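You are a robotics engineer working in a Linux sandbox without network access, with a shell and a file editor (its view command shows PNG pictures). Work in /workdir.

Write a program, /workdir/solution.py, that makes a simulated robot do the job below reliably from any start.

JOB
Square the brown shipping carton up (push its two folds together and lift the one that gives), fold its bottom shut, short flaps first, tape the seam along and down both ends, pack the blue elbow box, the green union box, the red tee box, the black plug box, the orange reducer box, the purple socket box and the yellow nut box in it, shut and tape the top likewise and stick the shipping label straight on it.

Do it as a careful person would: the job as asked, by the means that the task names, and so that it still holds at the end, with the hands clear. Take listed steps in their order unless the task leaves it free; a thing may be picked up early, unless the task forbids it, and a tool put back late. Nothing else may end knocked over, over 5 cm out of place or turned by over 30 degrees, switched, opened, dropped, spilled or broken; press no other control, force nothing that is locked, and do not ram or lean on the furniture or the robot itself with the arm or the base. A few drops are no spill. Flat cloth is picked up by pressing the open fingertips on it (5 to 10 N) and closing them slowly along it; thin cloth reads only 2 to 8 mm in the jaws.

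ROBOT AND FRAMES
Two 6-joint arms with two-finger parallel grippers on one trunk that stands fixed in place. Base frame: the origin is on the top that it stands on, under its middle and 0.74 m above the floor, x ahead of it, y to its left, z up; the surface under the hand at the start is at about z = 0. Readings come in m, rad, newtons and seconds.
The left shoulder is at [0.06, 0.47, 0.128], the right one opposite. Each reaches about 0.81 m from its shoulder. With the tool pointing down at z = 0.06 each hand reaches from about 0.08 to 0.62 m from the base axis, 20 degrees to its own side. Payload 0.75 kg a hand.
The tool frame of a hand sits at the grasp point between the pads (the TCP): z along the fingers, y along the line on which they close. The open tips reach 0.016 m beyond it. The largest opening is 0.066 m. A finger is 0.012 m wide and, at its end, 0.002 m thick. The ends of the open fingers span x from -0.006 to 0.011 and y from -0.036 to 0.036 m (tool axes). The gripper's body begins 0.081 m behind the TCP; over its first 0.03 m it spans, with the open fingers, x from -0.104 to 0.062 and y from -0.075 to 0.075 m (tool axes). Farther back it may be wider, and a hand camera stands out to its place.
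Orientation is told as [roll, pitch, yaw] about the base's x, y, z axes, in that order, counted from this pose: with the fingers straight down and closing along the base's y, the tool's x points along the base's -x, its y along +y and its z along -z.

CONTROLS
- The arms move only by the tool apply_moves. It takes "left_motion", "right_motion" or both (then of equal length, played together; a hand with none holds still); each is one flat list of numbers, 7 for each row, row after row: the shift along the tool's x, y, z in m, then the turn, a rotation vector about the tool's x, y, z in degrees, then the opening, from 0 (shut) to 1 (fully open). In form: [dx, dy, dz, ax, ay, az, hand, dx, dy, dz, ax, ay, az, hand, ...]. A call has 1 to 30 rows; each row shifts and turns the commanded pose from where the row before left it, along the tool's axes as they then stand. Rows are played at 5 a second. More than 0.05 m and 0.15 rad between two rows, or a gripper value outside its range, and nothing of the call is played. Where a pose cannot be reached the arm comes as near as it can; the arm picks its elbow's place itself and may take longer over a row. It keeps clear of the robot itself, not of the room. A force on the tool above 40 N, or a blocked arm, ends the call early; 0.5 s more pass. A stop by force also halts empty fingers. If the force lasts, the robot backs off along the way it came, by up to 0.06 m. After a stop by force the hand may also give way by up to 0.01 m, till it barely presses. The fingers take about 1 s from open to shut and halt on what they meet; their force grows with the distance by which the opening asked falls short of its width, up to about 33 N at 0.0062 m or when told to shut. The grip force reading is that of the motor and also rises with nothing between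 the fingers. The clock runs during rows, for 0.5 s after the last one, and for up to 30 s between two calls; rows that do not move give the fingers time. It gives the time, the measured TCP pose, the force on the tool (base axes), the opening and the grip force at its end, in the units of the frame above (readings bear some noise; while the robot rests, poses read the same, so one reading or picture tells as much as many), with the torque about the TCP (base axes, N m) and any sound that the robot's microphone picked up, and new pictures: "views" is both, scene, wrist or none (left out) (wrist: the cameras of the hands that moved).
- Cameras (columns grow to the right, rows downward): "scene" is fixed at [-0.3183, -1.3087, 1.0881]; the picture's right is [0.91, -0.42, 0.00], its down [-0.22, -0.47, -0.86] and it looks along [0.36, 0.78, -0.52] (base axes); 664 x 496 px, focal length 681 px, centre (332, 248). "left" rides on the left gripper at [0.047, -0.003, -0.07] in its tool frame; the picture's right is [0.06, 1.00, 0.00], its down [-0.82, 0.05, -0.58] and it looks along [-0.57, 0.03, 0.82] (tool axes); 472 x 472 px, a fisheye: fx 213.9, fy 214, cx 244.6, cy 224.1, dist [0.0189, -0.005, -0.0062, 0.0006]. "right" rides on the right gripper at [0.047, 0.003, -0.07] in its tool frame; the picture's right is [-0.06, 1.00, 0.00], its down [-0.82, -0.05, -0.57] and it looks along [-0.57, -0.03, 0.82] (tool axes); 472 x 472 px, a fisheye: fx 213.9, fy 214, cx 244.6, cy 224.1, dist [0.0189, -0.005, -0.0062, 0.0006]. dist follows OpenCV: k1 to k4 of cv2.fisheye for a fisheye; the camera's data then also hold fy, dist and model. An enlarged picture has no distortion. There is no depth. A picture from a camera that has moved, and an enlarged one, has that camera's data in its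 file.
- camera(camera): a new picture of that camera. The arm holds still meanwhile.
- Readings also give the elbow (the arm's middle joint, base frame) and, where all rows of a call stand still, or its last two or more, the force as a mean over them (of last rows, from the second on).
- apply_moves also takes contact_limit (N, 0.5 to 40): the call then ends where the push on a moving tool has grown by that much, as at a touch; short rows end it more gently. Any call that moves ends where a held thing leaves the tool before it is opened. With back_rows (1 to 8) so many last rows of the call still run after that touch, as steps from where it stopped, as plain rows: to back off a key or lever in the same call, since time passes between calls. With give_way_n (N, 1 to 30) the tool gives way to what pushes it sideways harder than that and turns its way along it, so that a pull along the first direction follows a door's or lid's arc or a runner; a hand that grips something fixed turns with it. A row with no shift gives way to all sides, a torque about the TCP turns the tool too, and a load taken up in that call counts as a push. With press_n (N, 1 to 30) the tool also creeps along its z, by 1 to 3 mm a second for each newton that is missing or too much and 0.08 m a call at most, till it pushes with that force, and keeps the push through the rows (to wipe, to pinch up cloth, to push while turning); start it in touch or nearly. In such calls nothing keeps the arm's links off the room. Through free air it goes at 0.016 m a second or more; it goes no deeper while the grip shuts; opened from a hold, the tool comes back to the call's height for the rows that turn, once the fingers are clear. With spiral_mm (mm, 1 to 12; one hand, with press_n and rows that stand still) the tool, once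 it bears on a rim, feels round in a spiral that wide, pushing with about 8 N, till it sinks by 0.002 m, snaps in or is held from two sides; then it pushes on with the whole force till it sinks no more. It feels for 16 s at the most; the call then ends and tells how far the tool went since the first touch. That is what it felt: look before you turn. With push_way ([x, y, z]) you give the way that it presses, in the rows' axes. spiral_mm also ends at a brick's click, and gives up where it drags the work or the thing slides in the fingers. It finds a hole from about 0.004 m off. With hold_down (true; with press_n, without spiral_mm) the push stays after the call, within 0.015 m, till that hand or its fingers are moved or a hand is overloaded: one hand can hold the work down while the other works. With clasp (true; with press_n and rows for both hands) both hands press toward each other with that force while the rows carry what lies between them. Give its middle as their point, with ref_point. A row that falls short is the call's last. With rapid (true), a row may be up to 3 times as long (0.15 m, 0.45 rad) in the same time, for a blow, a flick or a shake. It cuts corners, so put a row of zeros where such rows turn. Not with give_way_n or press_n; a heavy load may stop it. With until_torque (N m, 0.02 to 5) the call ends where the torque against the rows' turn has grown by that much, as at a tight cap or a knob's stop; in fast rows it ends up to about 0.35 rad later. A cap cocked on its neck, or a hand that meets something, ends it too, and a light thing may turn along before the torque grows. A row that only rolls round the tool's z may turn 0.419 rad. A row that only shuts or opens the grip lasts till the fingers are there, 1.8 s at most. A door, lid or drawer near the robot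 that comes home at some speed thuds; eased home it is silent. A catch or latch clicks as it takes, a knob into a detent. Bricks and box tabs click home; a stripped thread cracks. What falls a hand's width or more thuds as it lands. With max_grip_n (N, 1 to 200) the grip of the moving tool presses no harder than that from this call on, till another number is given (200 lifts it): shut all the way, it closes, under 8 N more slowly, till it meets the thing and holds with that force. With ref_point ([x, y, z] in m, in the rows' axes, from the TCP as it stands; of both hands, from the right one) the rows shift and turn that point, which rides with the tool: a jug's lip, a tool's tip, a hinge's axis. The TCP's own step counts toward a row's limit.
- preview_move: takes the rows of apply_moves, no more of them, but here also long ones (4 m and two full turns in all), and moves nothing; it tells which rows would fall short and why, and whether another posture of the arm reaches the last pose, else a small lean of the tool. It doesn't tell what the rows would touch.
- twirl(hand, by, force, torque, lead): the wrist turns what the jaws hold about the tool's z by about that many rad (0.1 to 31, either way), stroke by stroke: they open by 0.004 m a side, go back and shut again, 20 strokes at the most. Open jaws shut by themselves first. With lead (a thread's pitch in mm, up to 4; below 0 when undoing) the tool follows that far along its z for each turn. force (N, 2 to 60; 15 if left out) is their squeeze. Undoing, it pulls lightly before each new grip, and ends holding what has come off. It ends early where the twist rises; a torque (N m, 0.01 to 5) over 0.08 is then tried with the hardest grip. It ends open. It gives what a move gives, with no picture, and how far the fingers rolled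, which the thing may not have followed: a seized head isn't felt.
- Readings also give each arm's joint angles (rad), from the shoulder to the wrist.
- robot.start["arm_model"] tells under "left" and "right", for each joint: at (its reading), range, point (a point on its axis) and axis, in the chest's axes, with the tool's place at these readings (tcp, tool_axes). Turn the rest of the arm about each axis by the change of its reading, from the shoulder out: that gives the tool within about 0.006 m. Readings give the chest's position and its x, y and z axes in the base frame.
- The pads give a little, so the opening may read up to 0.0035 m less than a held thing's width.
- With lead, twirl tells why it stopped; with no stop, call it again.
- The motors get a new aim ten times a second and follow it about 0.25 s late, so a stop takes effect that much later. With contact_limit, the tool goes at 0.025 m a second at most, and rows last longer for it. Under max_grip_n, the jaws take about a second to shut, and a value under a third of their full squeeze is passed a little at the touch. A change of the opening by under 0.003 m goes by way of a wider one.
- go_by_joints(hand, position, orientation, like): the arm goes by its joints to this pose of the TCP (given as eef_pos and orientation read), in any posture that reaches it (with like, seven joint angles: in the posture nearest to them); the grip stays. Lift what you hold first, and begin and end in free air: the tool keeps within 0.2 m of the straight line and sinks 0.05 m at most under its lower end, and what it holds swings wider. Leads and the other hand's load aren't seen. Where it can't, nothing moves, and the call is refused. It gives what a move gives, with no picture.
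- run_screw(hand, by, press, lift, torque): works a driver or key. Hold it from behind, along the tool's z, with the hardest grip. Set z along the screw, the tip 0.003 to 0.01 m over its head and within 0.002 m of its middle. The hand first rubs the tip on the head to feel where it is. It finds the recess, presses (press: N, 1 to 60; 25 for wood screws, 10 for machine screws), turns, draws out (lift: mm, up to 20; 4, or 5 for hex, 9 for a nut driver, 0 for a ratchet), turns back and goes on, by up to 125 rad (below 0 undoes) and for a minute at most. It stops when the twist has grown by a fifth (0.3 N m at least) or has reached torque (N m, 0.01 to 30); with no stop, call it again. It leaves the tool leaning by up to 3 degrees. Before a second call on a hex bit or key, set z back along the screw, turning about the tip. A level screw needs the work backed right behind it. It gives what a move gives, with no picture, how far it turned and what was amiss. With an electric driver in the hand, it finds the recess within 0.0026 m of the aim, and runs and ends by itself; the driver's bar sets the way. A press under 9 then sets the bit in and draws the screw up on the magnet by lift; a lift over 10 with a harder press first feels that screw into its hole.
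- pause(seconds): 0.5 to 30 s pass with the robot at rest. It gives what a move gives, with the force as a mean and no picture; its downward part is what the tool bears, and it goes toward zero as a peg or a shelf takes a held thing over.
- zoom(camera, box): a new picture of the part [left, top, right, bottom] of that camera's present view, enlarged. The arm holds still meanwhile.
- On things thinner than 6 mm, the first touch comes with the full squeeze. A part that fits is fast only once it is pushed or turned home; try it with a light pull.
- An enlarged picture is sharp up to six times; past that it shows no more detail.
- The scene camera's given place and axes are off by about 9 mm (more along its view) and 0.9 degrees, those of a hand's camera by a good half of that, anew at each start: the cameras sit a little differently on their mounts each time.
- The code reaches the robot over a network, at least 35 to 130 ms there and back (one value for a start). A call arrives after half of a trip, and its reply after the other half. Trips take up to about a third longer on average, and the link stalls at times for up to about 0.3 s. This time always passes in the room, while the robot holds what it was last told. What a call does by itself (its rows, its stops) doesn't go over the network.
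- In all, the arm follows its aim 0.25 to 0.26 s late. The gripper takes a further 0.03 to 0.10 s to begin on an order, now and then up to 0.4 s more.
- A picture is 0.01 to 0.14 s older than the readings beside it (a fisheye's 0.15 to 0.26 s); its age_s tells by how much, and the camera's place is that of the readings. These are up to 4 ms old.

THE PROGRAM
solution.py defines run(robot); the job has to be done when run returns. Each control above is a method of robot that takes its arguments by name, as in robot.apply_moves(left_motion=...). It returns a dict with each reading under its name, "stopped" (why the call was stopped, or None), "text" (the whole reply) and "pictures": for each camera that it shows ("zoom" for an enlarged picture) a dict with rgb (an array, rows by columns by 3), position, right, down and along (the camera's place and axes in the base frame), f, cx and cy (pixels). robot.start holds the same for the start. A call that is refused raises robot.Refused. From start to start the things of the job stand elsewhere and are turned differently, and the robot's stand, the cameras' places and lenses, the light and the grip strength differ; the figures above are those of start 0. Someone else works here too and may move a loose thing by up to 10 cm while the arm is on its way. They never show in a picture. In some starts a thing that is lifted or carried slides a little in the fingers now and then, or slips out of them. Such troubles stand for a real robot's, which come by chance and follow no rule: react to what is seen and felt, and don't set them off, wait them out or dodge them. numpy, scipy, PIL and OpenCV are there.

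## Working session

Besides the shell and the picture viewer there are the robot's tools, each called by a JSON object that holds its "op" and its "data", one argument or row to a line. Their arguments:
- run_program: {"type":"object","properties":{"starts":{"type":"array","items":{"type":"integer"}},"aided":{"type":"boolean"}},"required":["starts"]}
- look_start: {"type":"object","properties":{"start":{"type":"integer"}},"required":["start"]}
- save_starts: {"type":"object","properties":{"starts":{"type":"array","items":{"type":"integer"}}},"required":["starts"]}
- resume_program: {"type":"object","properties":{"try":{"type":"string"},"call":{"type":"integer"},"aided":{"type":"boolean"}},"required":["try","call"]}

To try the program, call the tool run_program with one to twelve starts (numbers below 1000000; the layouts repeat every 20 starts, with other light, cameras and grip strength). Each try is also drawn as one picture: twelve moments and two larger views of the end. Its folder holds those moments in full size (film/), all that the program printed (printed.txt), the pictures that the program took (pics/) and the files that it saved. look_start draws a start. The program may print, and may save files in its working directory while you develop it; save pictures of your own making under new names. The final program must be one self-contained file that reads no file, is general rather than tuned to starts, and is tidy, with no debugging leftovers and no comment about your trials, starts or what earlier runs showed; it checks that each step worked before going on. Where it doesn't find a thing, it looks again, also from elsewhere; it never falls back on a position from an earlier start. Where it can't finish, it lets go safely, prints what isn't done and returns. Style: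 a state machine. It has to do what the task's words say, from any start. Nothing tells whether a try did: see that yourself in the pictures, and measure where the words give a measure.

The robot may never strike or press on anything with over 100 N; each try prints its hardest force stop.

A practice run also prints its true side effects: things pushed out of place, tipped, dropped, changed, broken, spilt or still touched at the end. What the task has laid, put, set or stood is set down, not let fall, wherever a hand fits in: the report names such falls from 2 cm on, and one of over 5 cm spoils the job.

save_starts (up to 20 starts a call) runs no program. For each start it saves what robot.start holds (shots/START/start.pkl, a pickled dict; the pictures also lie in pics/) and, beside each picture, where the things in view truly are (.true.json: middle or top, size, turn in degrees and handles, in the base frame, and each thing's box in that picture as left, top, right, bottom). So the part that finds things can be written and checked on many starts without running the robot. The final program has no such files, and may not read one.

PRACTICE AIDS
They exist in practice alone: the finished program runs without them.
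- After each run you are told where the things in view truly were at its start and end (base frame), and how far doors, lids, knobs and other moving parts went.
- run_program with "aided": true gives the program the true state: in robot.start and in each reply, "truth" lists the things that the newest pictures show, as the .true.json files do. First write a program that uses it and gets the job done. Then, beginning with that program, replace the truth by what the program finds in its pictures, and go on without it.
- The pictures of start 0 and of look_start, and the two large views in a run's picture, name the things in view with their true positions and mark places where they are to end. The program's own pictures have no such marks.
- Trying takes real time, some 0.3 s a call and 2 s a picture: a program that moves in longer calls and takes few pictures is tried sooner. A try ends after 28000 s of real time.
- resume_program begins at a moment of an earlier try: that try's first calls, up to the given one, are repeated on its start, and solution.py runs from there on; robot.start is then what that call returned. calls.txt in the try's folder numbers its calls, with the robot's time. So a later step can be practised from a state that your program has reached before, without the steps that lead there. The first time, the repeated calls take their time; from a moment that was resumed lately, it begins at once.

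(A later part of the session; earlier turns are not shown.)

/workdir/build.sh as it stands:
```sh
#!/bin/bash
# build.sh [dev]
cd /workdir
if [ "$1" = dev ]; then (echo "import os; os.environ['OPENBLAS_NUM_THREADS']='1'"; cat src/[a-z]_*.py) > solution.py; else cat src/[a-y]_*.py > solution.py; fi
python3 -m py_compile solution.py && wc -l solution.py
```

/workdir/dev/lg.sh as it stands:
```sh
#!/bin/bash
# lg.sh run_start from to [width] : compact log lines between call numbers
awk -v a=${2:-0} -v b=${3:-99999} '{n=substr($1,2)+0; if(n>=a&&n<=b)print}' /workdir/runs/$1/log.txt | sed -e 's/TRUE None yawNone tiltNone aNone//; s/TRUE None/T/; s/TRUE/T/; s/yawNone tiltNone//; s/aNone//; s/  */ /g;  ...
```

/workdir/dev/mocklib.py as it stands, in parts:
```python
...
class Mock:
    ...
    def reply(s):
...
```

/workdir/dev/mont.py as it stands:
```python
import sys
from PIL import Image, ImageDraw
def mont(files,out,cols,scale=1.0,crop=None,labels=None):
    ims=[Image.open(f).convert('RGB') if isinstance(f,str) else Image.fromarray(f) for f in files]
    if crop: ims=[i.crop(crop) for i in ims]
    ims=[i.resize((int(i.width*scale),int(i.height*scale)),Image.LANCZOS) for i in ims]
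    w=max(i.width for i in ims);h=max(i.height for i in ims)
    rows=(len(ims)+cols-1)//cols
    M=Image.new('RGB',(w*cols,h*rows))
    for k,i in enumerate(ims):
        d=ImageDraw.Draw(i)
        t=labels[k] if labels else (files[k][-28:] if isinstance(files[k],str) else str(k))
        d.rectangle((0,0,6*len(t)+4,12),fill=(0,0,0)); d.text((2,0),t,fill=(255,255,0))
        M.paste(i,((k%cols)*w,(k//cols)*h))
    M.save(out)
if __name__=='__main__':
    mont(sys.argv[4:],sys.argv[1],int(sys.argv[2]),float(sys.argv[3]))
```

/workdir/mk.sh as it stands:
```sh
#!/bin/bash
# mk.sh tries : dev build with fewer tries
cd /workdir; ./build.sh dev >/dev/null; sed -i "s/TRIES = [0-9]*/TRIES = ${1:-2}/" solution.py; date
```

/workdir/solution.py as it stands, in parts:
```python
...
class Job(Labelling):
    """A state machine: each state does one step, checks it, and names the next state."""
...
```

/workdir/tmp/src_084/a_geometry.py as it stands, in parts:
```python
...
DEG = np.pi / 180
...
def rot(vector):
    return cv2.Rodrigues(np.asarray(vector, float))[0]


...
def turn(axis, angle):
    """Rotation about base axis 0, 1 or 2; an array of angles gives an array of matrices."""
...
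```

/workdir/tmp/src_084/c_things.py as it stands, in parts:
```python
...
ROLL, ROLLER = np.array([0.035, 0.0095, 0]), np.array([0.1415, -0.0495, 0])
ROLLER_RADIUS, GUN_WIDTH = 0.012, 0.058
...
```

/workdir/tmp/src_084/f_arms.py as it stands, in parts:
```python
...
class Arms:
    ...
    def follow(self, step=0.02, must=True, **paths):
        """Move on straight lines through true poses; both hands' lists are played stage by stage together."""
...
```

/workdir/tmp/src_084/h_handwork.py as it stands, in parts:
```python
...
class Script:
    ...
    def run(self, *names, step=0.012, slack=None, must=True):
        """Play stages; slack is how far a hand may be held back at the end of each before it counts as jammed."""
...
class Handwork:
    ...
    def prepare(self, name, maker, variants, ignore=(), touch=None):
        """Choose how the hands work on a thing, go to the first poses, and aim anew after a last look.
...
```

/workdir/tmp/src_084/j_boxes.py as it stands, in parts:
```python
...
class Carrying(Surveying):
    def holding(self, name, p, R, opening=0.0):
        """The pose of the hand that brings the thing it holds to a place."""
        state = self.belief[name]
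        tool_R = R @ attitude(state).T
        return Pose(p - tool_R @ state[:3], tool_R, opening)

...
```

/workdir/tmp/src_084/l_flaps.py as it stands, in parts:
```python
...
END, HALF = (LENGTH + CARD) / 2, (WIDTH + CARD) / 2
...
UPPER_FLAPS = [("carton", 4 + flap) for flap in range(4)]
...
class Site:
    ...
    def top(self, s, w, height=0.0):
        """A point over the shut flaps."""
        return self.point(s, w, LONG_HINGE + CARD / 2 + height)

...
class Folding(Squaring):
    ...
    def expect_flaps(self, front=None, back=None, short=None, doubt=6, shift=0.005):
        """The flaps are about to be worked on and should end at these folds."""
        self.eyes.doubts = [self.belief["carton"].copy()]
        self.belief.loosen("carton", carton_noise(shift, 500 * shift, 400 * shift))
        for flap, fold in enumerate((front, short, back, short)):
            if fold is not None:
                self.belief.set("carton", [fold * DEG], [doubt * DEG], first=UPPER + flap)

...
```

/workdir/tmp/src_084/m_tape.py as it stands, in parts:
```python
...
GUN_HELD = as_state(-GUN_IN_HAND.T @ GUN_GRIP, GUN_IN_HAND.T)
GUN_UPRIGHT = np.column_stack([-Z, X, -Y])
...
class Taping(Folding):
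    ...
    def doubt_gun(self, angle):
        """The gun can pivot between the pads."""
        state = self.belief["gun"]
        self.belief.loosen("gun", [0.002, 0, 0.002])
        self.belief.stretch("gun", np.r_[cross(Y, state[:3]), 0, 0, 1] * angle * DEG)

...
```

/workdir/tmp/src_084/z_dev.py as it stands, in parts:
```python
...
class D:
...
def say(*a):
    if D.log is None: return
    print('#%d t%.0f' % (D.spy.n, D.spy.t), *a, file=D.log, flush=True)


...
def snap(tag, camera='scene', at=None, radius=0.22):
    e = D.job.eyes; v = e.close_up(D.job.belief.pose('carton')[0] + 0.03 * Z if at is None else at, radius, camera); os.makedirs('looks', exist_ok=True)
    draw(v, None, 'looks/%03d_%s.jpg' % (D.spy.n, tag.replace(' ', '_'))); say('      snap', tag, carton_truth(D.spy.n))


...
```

```bash
cd /workdir; cp runs/084_start38/ck_530_tape.pkl tmp/resume_38.pkl; cat > dev/extra.py <<'E'
def _tape(self):
    arms = self.arms
    self.doubt_gun(8)
    script = self.prepare("carton", self.stroking, self.STROKES, UPPER_FLAPS)
    say('grasp', arms.reply['right_grasp_force'], self.belief['gun'], GUN_HELD)
    self.expect_flaps(90, 90, 89, doubt=1, shift=0.006)
    script.run("hold", step=0.01, slack=0.02)
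    site = self.site("left")
    def at(s, z, tilt=0, twist=0, w=0.0, yaw=1.5):
        G = site.R @ turn(2, yaw * DEG * (s > END)) @ turn(1, -tilt * DEG) @ GUN_UPRIGHT
        pose = self.holding("gun", site.top(s, w, ROLLER_RADIUS + 0.001 + z) - G @ ROLLER, G)
        return pose._replace(R=rot(site.R[:, 1] * twist * DEG) @ pose.R)
    def mv(tag, step, *poses):
        D.stage = tag; arms.follow(step=step, right=list(poses)); say('      F', arms.reply['right_contact_force'], arms.reply['right_grasp_force'])
    exec(open('/workdir/tmp/exp.py').read(), {**globals(), **locals()})
    self.state = 'done'; raise KeyboardInterrupt
def _do(self):
    try: _tape(self)
    except KeyboardInterrupt: return 'done'
Job.do_tape = _do
E
cat > tmp/exp.py <<'E'
mv('lower', 0.02, at(0.15, 0, 4), at(0.141, -0.052, 8))
arms.heard = ''
for tilt in (8, 16, 24, 32):
    mv('t%d off' % tilt, 0.02, at(0.141, -0.045, tilt))
    mv('t%d touch' % tilt, 0.008, at(0.12, -0.045, tilt))
    mv('t%d stick' % tilt, 0.012, at(0.12, -0.045, tilt, 5), at(0.12, -0.039, tilt, 5))
    snap('t%d' % tilt, at=site.top(0.12, 0), radius=0.1)
    if 'rip' in arms.heard: break
E
./mk.sh 4
```

```text
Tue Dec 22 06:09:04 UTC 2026
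```

{"op": "resume_program", "data": {
  "try": "084_start38",
  "call": 530,
  "aided": true
}}

```text
start 38: the program ran to its end; ended at 979 s after 25 calls; force stops 1, the hardest at 45 N; side effects: order carton back top is still touched; order carton front top is still touched; oc gun is still touched; picture: runs/085_start38/film.png
truly, at the start (base frame, m): brown shipping carton middle [0.332, 0.102, 0.002], turned -83.0 degrees; blue elbow box middle [0.578, 0.381, 0.018], turned -113.0 degrees; brown shipping carton inside top [0.287, 0.096, 0.079], turned -83.0 degrees; green union box middle [0.096, 0.302, 0.018], turned -29.0 degrees; red tee box middle [0.288, 0.373, 0.018], turned -111.0 degrees; black plug box middle [0.376, 0.433, 0.018], turned 132.0 degrees; orange reducer box middle [0.237, 0.264, 0.018], turned 14.0 degrees; purple socket box middle [0.242, 0.517, 0.018], turned -142.0 degrees; yellow nut box middle [0.378, 0.3, 0.018], turned 43.0 degrees; shipping label middle [0.33, -0.223, 0.075], turned -85.0 degrees; red tape gun middle [0.465, -0.431, 0.029], turned -5.0 degrees; label feeder middle [0.356, -0.221, 0.038], turned -85.0 degrees; brown shipping carton left wall middle [0.327, 0.137, 0.008], turned to 2.0 degrees (shut 90.0, open 0.0); brown shipping carton left bottom flap middle [0.243, 0.126, 0.008], turned to 0.0 degrees (shut 90.0, open 0.0); brown shipping carton left top flap middle [0.412, 0.147, 0.008], turned to 0.0 degrees (shut 90.0, open 0.0); brown shipping carton front bottom flap middle [0.243, 0.091, 0.002], turned to 0.0 degrees (shut 90.0, open 0.0)
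truly, at the end (base frame, m): brown shipping carton middle [0.405, 0.05, 0.052], turned -49.0 degrees; blue elbow box middle [0.342, -0.047, 0.024], turned 42.0 degrees; brown shipping carton inside top [0.346, 0.0, 0.008], turned -49.0 degrees; green union box middle [0.392, 0.001, 0.024], turned -138.0 degrees; orange reducer box middle [0.34, -0.044, 0.06], turned 41.0 degrees; purple socket box middle [0.303, -0.01, 0.06], turned -138.0 degrees; yellow nut box middle [0.357, 0.038, 0.06], turned -139.0 degrees; shipping label middle [0.33, -0.223, 0.075], turned -85.0 degrees; brown shipping carton back top flap middle [0.321, -0.03, 0.103], turned to 90.2 degrees (shut 90.0, open 0.0); brown shipping carton front top flap middle [0.376, 0.025, 0.103], turned to 90.3 degrees (shut 90.0, open 0.0); brown shipping carton left top flap middle [0.301, 0.054, 0.099], turned to 90.0 degrees (shut 90.0, open 0.0); brown shipping carton right top flap middle [0.395, -0.059, 0.099], turned to 90.0 degrees (shut 90.0, open 0.0); red tape gun middle [0.416, -0.078, 0.22], turned -45.0 degrees; brown shipping carton back wall middle [0.292, -0.055, 0.052], turned to 92.4 degrees (shut 90.0, open 0.0); brown shipping carton back bottom flap middle [0.321, -0.03, 0.002], turned to 90.0 degrees (shut 90.0, open 0.0); brown shipping carton front bottom flap middle [0.376, 0.025, 0.002], turned to 90.0 degrees (shut 90.0, open 0.0)
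truly, parts that move: brown shipping carton left wall turns from 90 (shut) to 0 (open) degrees: 2 at the start, 2 to 135 on the way, 87.6 at the end; brown shipping carton left bottom flap turns from 90 (shut) to 0 (open) degrees: 0 at the start, 0 to 103.5 on the way, 89.7 at the end; brown shipping carton left top flap turns from 90 (shut) to 0 (open) degrees: 0 at the start, 0 to 101.5 on the way, 90 at the end; brown shipping carton front bottom flap turns from 90 (shut) to 0 (open) degrees: 0 at the start, -1.3 to 90.3 on the way, 90 at the end; brown shipping carton front top flap turns from 90 (shut) to 0 (open) degrees: 0 at the start, -88 to 90.3 on the way, 90.3 at the end; brown shipping carton back bottom flap turns from 90 (shut) to 0 (open) degrees: 0 at the start, -1.6 to 90.3 on the way, 90 at the end; brown shipping carton back wall turns from 90 (shut) to 0 (open) degrees: 178 at the start, 45 to 178 on the way, 92.4 at the end; brown shipping carton right bottom flap turns from 90 (shut) to 0 (open) degrees: -0 at the start, -0 to 94.3 on the way, 89.7 at the end
Not done: tape the top, stick the label on straight and flat
```

```bash
cd /workdir; dev/lg.sh 085_start38 530 999 170 | sed 's/ T \[.*//'; L=runs/085_start38/looks; python3 dev/mont.py tmp/m1.png 4 0.8 $L/*_t*.jpg
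```

```text
#530 t943 ===== tape cpu 1 pics 0 real 0
#530 t943 go l 0.98 [0, 0, -50, 45] q[-1. 0.3 1.3 0.1 1. -0.2] r 0.92 [14] q[0.6 0.1 2. -0.2 -0.9 0.2]
#537 t959 look rls 0.3s car 234/241 gun 81/153[,7,0,-1] 
#537 t959 carton [356 -2 53] [-50 0 0] sk92 up[53 88 53 87] |
#537 t959 grasp 22.4 [0.054 -0.017 -0.019 -0.001 3.154 0.364] [0.048 -0.017 -0.022 0. 3.142 0.436]
#538 t963 hold roller[168 17 67] rot[4 0 1] l[0 -2 11] w40
#539 t965 lower roller[139 0 -42] rot[0 -7 1] r[-1 -1 -5] w22
#539 t965 F [2.4, 1.0, 2.6] 22.3
#540 t965 t8 off roller[139 -2 -32] rot[0 -7 2] r[-2 -1 -3] w22
#540 t965 F [1.2, -1.1, -13.8] 22.0
#541 t967 t8 touch roller[127 -1 -30] rot[0 -9 1] r[1 -4 0] w22
#541 t967 F [-5.0, -8.7, -5.1] 21.6
#542 t968 t8 stick roller[126 3 -29] rot[1 -8 0] r[3 -5 -4] w22
#542 t968 F [3.6, -3.0, -14.3] 22.1
#543 t968 snap t8
#544 t969 t16 off roller[142 0 -38] rot[0 -16 3] r[-1 -1 -7] w22
#544 t969 F [-0.3, 2.5, 2.5] 21.8
#545 t970 t16 touch roller[128 1 -36] rot[0 -17 2] r[3 -3 -5] w22
#545 t970 F [-6.6, -11.0, -1.0] 21.7
#546 t972 t16 stick roller[126 5 -28] rot[2 -16 0] r[3 -5 -3] w22
#546 t972 F [3.6, -2.2, -14.2] 21.5
#547 t972 snap t16
#548 t973 t24 off roller[140 3 -39] rot[1 -23 2] r[-1 -2 -6] w22
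#548 t973 F [-1.4, 0.9, 0.2] 22.0
#549 t974 t24 touch roller[132 4 -36] rot[2 -26 2] r[4 -5 -5] w22
#549 t974 F [-5.9, -13.4, -3.0] 22.4
#550 t975 t24 stick roller[126 3 -30] rot[1 -23 1] r[5 -7 -3] w22
#550 t975 F [2.0, -2.8, -13.0] 22.1
#551 t975 snap t24
#552 t977 t32 off roller[140 5 -40] rot[2 -31 3] r[-1 -1 -6] w22
#552 t977 F [0.5, 1.6, 1.8] 21.9
#553 t978 t32 touch roller[133 10 -38] rot[3 -30 1] r[14 -12 -2] w22
#553 t978 F [-3.0, -19.3, -0.7] 21.8
#554 t979 t32 stick roller[131 8 -32] rot[2 -31 0] r[11 -9 -2] w22
#554 t979 F [4.0, -6.2, -13.3] 22.4
#555 t979 snap t32
#555 t979 END cpu 2 pics 7 real 55 {}
```

View /workdir/tmp/m1.png

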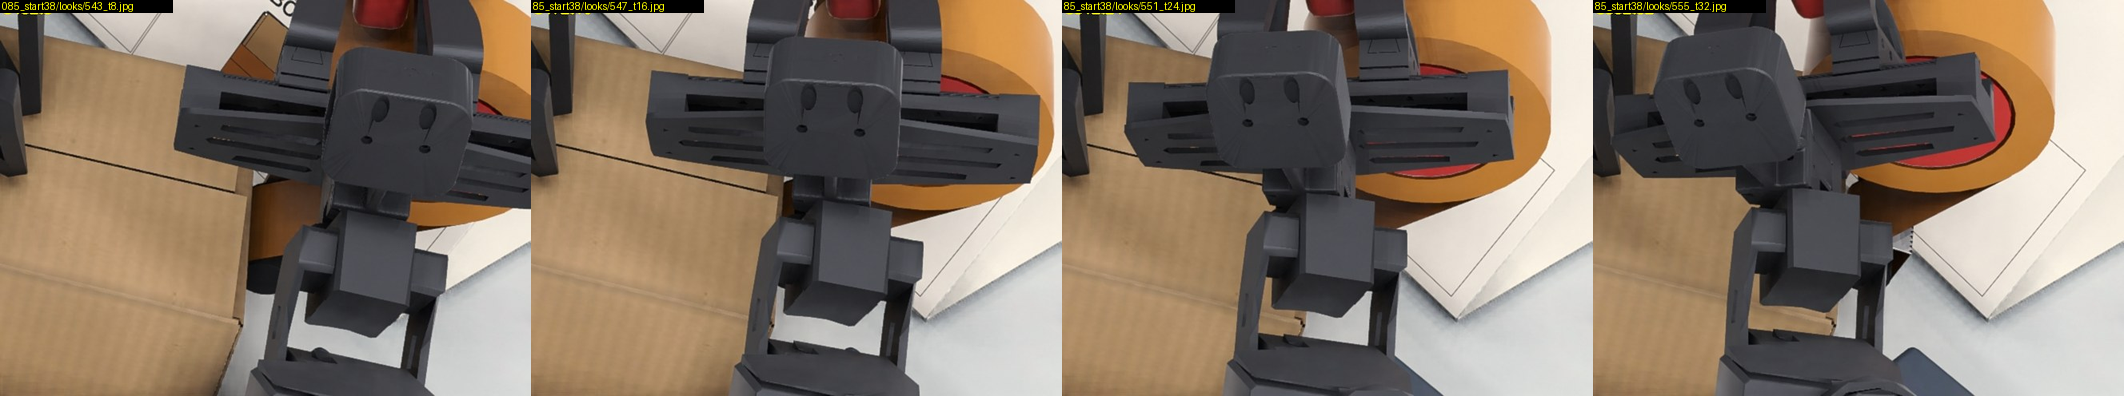

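```bash
cd /workdir; cat > tmp/exp.py <<'E'
mv('lower', 0.02, at(0.15, 0, 4), at(0.141, -0.052, 8))
arms.heard = ''
for k, (tilt, back, step, twist) in enumerate(((14, 0.145, 0.015, 4), (14, 0.15, 0.03, 4), (14, 0.16, 0.045, 4), (14, 0.16, 0.045, 8))):
    mv('t%d off' % k, 0.02, at(back, -0.05, tilt))
    mv('t%d tap' % k, step, at(0.118, -0.05, tilt, twist))
    mv('t%d stick' % k, 0.012, at(0.118, -0.042, tilt, twist))
    if 'rip' in arms.heard: break
E
```

```text
(no output)
```

{"op": "resume_program", "data": {
  "try": "084_start38",
  "call": 530,
  "aided": true
}}

```text
start 38: the program ran to its end; ended at 976 s after 21 calls; force stops 0; side effects: order carton back top is still touched; order carton front top is still touched; oc gun is still touched; picture: runs/086_start38/film.png
truly, at the start (base frame, m): brown shipping carton middle [0.332, 0.102, 0.002], turned -83.0 degrees; blue elbow box middle [0.578, 0.381, 0.018], turned -113.0 degrees; brown shipping carton inside top [0.287, 0.096, 0.079], turned -83.0 degrees; green union box middle [0.096, 0.302, 0.018], turned -29.0 degrees; red tee box middle [0.288, 0.373, 0.018], turned -111.0 degrees; black plug box middle [0.376, 0.433, 0.018], turned 132.0 degrees; orange reducer box middle [0.237, 0.264, 0.018], turned 14.0 degrees; purple socket box middle [0.242, 0.517, 0.018], turned -142.0 degrees; yellow nut box middle [0.378, 0.3, 0.018], turned 43.0 degrees; shipping label middle [0.33, -0.223, 0.075], turned -85.0 degrees; red tape gun middle [0.465, -0.431, 0.029], turned -5.0 degrees; label feeder middle [0.356, -0.221, 0.038], turned -85.0 degrees; brown shipping carton left wall middle [0.327, 0.137, 0.008], turned to 2.0 degrees (shut 90.0, open 0.0); brown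 shipping carton left bottom flap middle [0.243, 0.126, 0.008], turned to 0.0 degrees (shut 90.0, open 0.0); brown shipping carton left top flap middle [0.412, 0.147, 0.008], turned to 0.0 degrees (shut 90.0, open 0.0); brown shipping carton front bottom flap middle [0.243, 0.091, 0.002], turned to 0.0 degrees (shut 90.0, open 0.0)
truly, at the end (base frame, m): brown shipping carton middle [0.405, 0.05, 0.052], turned -49.0 degrees; blue elbow box middle [0.343, -0.047, 0.024], turned 42.0 degrees; brown shipping carton inside top [0.346, 0.0, 0.008], turned -49.0 degrees; green union box middle [0.392, 0.001, 0.024], turned -138.0 degrees; orange reducer box middle [0.34, -0.045, 0.06], turned 41.0 degrees; purple socket box middle [0.303, -0.01, 0.06], turned -138.0 degrees; yellow nut box middle [0.357, 0.038, 0.06], turned -139.0 degrees; shipping label middle [0.33, -0.223, 0.075], turned -85.0 degrees; brown shipping carton back top flap middle [0.321, -0.03, 0.103], turned to 90.3 degrees (shut 90.0, open 0.0); brown shipping carton front top flap middle [0.376, 0.025, 0.103], turned to 90.3 degrees (shut 90.0, open 0.0); brown shipping carton left top flap middle [0.301, 0.054, 0.099], turned to 90.0 degrees (shut 90.0, open 0.0); brown shipping carton right top flap middle [0.395, -0.059, 0.099], turned to 90.0 degrees (shut 90.0, open 0.0); red tape gun middle [0.441, -0.107, 0.217], turned -36.0 degrees; brown shipping carton back wall middle [0.292, -0.055, 0.052], turned to 92.4 degrees (shut 90.0, open 0.0); brown shipping carton back bottom flap middle [0.321, -0.03, 0.002], turned to 90.0 degrees (shut 90.0, open 0.0); brown shipping carton front bottom flap middle [0.376, 0.025, 0.002], turned to 90.0 degrees (shut 90.0, open 0.0)
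truly, parts that move: brown shipping carton left wall turns from 90 (shut) to 0 (open) degrees: 2 at the start, 2 to 87.6 on the way, 87.6 at the end; brown shipping carton left bottom flap turns from 90 (shut) to 0 (open) degrees: 0 at the start, 0 to 0 on the way, 0 at the end; brown shipping carton left top flap turns from 90 (shut) to 0 (open) degrees: 0 at the start, 0 to 90 on the way, 90 at the end; brown shipping carton front bottom flap turns from 90 (shut) to 0 (open) degrees: 0 at the start, 0 to 90 on the way, 90 at the end; brown shipping carton front top flap turns from 90 (shut) to 0 (open) degrees: 52.8 at the start, 52.8 to 90.3 on the way, 90.3 at the end; brown shipping carton back top flap turns from 90 (shut) to 0 (open) degrees: 52.8 at the start, 52.8 to 90.3 on the way, 90.3 at the end; brown shipping carton right top flap turns from 90 (shut) to 0 (open) degrees: 88.7 at the start, 88.7 to 90 on the way, 90 at the end; brown shipping carton right wall turns from 90 (shut) to 0 (open) degrees: 87.6 at the start, 87.6 to 87.6 on the way, 87.6 at the end
Not done: tape the top, stick the label on straight and flat
```

```bash
cd /workdir; dev/lg.sh 086_start38 538 999 170 | sed 's/ T \[.*//'
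```

```text
#538 t963 hold roller[167 17 68] rot[4 1 1] l[0 -1 11] w40
#539 t965 lower roller[139 0 -43] rot[0 -7 1] r[-1 -1 -5] w22
#539 t965 F [1.6, 0.8, 2.3] 21.9
#540 t966 t0 off roller[144 0 -41] rot[0 -14 3] r[-1 -1 -5] w22
#540 t966 F [1.5, 0.8, -13.4] 22.3
#541 t967 t0 tap roller[126 0 -38] rot[0 -14 2] r[4 -7 -2] w23
#541 t967 F [-4.4, -11.6, -1.0] 22.3
#542 t968 t0 stick roller[127 1 -31] rot[0 -15 1] r[4 -5 -4] w23
#542 t968 F [2.2, -3.2, -15.2] 22.1
#543 t968 t1 off roller[150 0 -41] rot[0 -14 2] r[-1 0 -4] w22
#543 t968 F [2.4, 2.2, 1.3] 22.1
#544 t969 t1 tap roller[127 4 -39] rot[1 -14 0] r[5 -5 -2] w22
#544 t969 F [-5.8, -12.1, -1.9] 22.0
#545 t970 t1 stick roller[127 3 -32] rot[1 -15 1] r[4 -3 -4] w22
#545 t970 F [2.9, -2.6, -14.2] 22.4
#546 t972 t2 off roller[159 4 -44] rot[1 -14 3] r[0 -1 -6] w22
#546 t972 F [-0.6, 1.5, 1.9] 21.5
#547 t972 t2 tap roller[127 5 -42] rot[1 -14 1] r[5 -6 -4] w22
#547 t972 F [-6.1, -11.2, -0.1] 22.1
#548 t973 t2 stick roller[126 5 -33] rot[1 -14 2] r[4 -5 -4] w22
#548 t973 F [2.8, -3.9, -13.3] 21.0
#549 t974 t3 off roller[160 5 -45] rot[1 -14 3] r[0 -1 -6] w22
#549 t974 F [1.5, 2.2, 3.2] 21.9
#550 t975 t3 tap roller[127 11 -45] rot[3 -14 1] r[5 -5 -5] w23
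#550 t975 F [-4.4, -11.6, 0.0] 21.9
#551 t976 t3 stick roller[128 11 -37] rot[3 -15 0] r[4 -5 -5] w23
#551 t976 F [3.3, -3.3, -14.5] 21.8
#551 t976 END cpu 2 pics 3 real 54 {}
```

```bash
cd /workdir; cat > tmp/exp.py <<'E'
mv('lower', 0.02, at(0.15, 0, 4), at(0.141, -0.052, 16))
arms.heard = ''
mv('touch', 0.008, at(0.122, -0.052, 16, w=-0.004))
for k, (tilt, twist, w) in enumerate(((16, 12, 0.008), (18, 16, 0.016), (20, 22, 0.024))):
    mv('t%d stick' % k, 0.03, at(0.122, -0.052 + 0.004 * k, tilt, twist, w, 3.5), at(0.122, -0.048 + 0.004 * k, tilt, twist, w, 3.5))
    if 'rip' in arms.heard: break
E
```

```text
(no output)
```

{"op": "resume_program", "data": {
  "try": "084_start38",
  "call": 530,
  "aided": true
}}

```text
start 38: the program ran to its end; ended at 969 s after 13 calls; force stops 0; side effects: order carton back top is still touched; order carton front top is still touched; oc gun is still touched; picture: runs/087_start38/film.png
truly, at the start (base frame, m): brown shipping carton middle [0.332, 0.102, 0.002], turned -83.0 degrees; blue elbow box middle [0.578, 0.381, 0.018], turned -113.0 degrees; brown shipping carton inside top [0.287, 0.096, 0.079], turned -83.0 degrees; green union box middle [0.096, 0.302, 0.018], turned -29.0 degrees; red tee box middle [0.288, 0.373, 0.018], turned -111.0 degrees; black plug box middle [0.376, 0.433, 0.018], turned 132.0 degrees; orange reducer box middle [0.237, 0.264, 0.018], turned 14.0 degrees; purple socket box middle [0.242, 0.517, 0.018], turned -142.0 degrees; yellow nut box middle [0.378, 0.3, 0.018], turned 43.0 degrees; shipping label middle [0.33, -0.223, 0.075], turned -85.0 degrees; red tape gun middle [0.465, -0.431, 0.029], turned -5.0 degrees; label feeder middle [0.356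, -0.221, 0.038], turned -85.0 degrees; brown shipping carton left wall middle [0.327, 0.137, 0.008], turned to 2.0 degrees (shut 90.0, open 0.0); brown shipping carton left bottom flap middle [0.243, 0.126, 0.008], turned to 0.0 degrees (shut 90.0, open 0.0); brown shipping carton left top flap middle [0.412, 0.147, 0.008], turned to 0.0 degrees (shut 90.0, open 0.0); brown shipping carton front bottom flap middle [0.243, 0.091, 0.002], turned to 0.0 degrees (shut 90.0, open 0.0)
truly, at the end (base frame, m): brown shipping carton middle [0.405, 0.05, 0.052], turned -49.0 degrees; blue elbow box middle [0.343, -0.047, 0.024], turned 42.0 degrees; brown shipping carton inside top [0.346, 0.0, 0.008], turned -49.0 degrees; green union box middle [0.392, 0.001, 0.024], turned -138.0 degrees; orange reducer box middle [0.34, -0.045, 0.06], turned 41.0 degrees; purple socket box middle [0.303, -0.01, 0.06], turned -139.0 degrees; yellow nut box middle [0.357, 0.038, 0.06], turned -139.0 degrees; shipping label middle [0.33, -0.223, 0.075], turned -85.0 degrees; brown shipping carton back top flap middle [0.321, -0.03, 0.103], turned to 90.3 degrees (shut 90.0, open 0.0); brown shipping carton front top flap middle [0.376, 0.025, 0.103], turned to 90.3 degrees (shut 90.0, open 0.0); brown shipping carton left top flap middle [0.301, 0.054, 0.099], turned to 90.0 degrees (shut 90.0, open 0.0); brown shipping carton right top flap middle [0.395, -0.059, 0.099], turned to 90.0 degrees (shut 90.0, open 0.0); red tape gun middle [0.454, -0.083, 0.23], turned -25.0 degrees; brown shipping carton back wall middle [0.292, -0.055, 0.052], turned to 92.4 degrees (shut 90.0, open 0.0); brown shipping carton back bottom flap middle [0.321, -0.03, 0.002], turned to 90.0 degrees (shut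 90.0, open 0.0); brown shipping carton front bottom flap middle [0.376, 0.025, 0.002], turned to 90.0 degrees (shut 90.0, open 0.0)
truly, parts that move: brown shipping carton left wall turns from 90 (shut) to 0 (open) degrees: 2 at the start, 2 to 87.6 on the way, 87.6 at the end; brown shipping carton left bottom flap turns from 90 (shut) to 0 (open) degrees: 0 at the start, 0 to 0 on the way, 0 at the end; brown shipping carton left top flap turns from 90 (shut) to 0 (open) degrees: 0 at the start, 0 to 90 on the way, 90 at the end; brown shipping carton front bottom flap turns from 90 (shut) to 0 (open) degrees: 0 at the start, 0 to 90 on the way, 90 at the end; brown shipping carton front top flap turns from 90 (shut) to 0 (open) degrees: 52.8 at the start, 52.8 to 90.3 on the way, 90.3 at the end; brown shipping carton back top flap turns from 90 (shut) to 0 (open) degrees: 52.8 at the start, 52.8 to 90.3 on the way, 90.3 at the end; brown shipping carton right top flap turns from 90 (shut) to 0 (open) degrees: 88.7 at the start, 88.7 to 90 on the way, 90 at the end; brown shipping carton right wall turns from 90 (shut) to 0 (open) degrees: 87.6 at the start, 87.6 to 87.6 on the way, 87.6 at the end
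Not done: tape the top, stick the label on straight and flat
```

```bash
cd /workdir; dev/lg.sh 087_start38 538 999 170 | sed 's/ T \[.*//'
```

```text
#538 t963 hold roller[167 16 66] rot[4 0 2] l[0 -1 11] w40
#539 t965 lower roller[140 1 -44] rot[0 -15 2] r[0 -2 -6] w22
#539 t965 F [2.4, 1.3, 1.8] 22.3
#540 t966 touch roller[128 -4 -40] rot[0 -17 1] r[1 -4 -3] w22
#540 t966 F [10.7, 8.4, -9.2] 21.8
#541 t968 t0 stick roller[126 18 -38] rot[3 -15 1] r[5 -7 -3] w24
#541 t968 F [2.5, -4.1, -14.4] 21.7
#542 t968 t1 stick roller[125 34 -31] rot[6 -16 0] r[5 -8 2] w25
#542 t968 F [1.7, -6.6, -11.5] 22.1
#543 t970 t2 stick roller[125 51 -23] rot[9 -17 -1] r[6 -9 6] w26
#543 t970 F [0.3, -8.8, -8.1] 22.1
#543 t970 END cpu 1 pics 3 real 38 {}
```

```bash
cd /workdir && ls && wc -l src/*.py && cat mk.sh build.sh && cat dev/extra.py && cat tmp/cfg.json
```

```text
__pycache__
build.sh
dev
mk.sh
pics
runs
shots
solution.py
src
start0
tmp
   114 src/a_geometry.py
   117 src/b_arm.py
   188 src/c_things.py
   170 src/d_belief.py
   407 src/e_view.py
   427 src/f_arms.py
   245 src/g_eyes.py
   201 src/h_handwork.py
    83 src/i_survey.py
   227 src/j_boxes.py
   246 src/k_squaring.py
   219 src/l_flaps.py
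   214 src/m_tape.py
   139 src/n_turning.py
    76 src/o_packing.py
   118 src/p_label.py
   229 src/y_job.py
   197 src/z_dev.py
  3617 total
#!/bin/bash
# mk.sh tries : dev build with fewer tries
cd /workdir; ./build.sh dev >/dev/null; sed -i "s/TRIES = [0-9]*/TRIES = ${1:-2}/" solution.py; date
#!/bin/bash
# build.sh [dev]
cd /workdir
if [ "$1" = dev ]; then (echo "import os; os.environ['OPENBLAS_NUM_THREADS']='1'"; cat src/[a-z]_*.py) > solution.py; else cat src/[a-y]_*.py > solution.py; fi
python3 -m py_compile solution.py && wc -l solution.py
def _tape(self):
    arms = self.arms
    self.doubt_gun(8)
    script = self.prepare("carton", self.stroking, self.STROKES, UPPER_FLAPS)
    say('grasp', arms.reply['right_grasp_force'], self.belief['gun'], GUN_HELD)
    self.expect_flaps(90, 90, 89, doubt=1, shift=0.006)
    script.run("hold", step=0.01, slack=0.02)
    site = self.site("left")
    def at(s, z, tilt=0, twist=0, w=0.0, yaw=1.5):
        G = site.R @ turn(2, yaw * DEG * (s > END)) @ turn(1, -tilt * DEG) @ GUN_UPRIGHT
        pose = self.holding("gun", site.top(s, w, ROLLER_RADIUS + 0.001 + z) - G @ ROLLER, G)
        return pose._replace(R=rot(site.R[:, 1] * twist * DEG) @ pose.R)
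    def mv(tag, step, *poses):
        D.stage = tag; arms.follow(step=step, right=list(poses)); say('      F', arms.reply['right_contact_force'], arms.reply['right_grasp_force'])
    exec(open('/workdir/tmp/exp.py').read(), {**globals(), **locals()})
    self.state = 'done'; raise KeyboardInterrupt
def _do(self):
    try: _tape(self)
    except KeyboardInterrupt: return 'done'
Job.do_tape = _do
{"truth":1,"snap":["peel","lay","draw","middle","tear"],"stop":[],"jolt":1,"seed":1}
```

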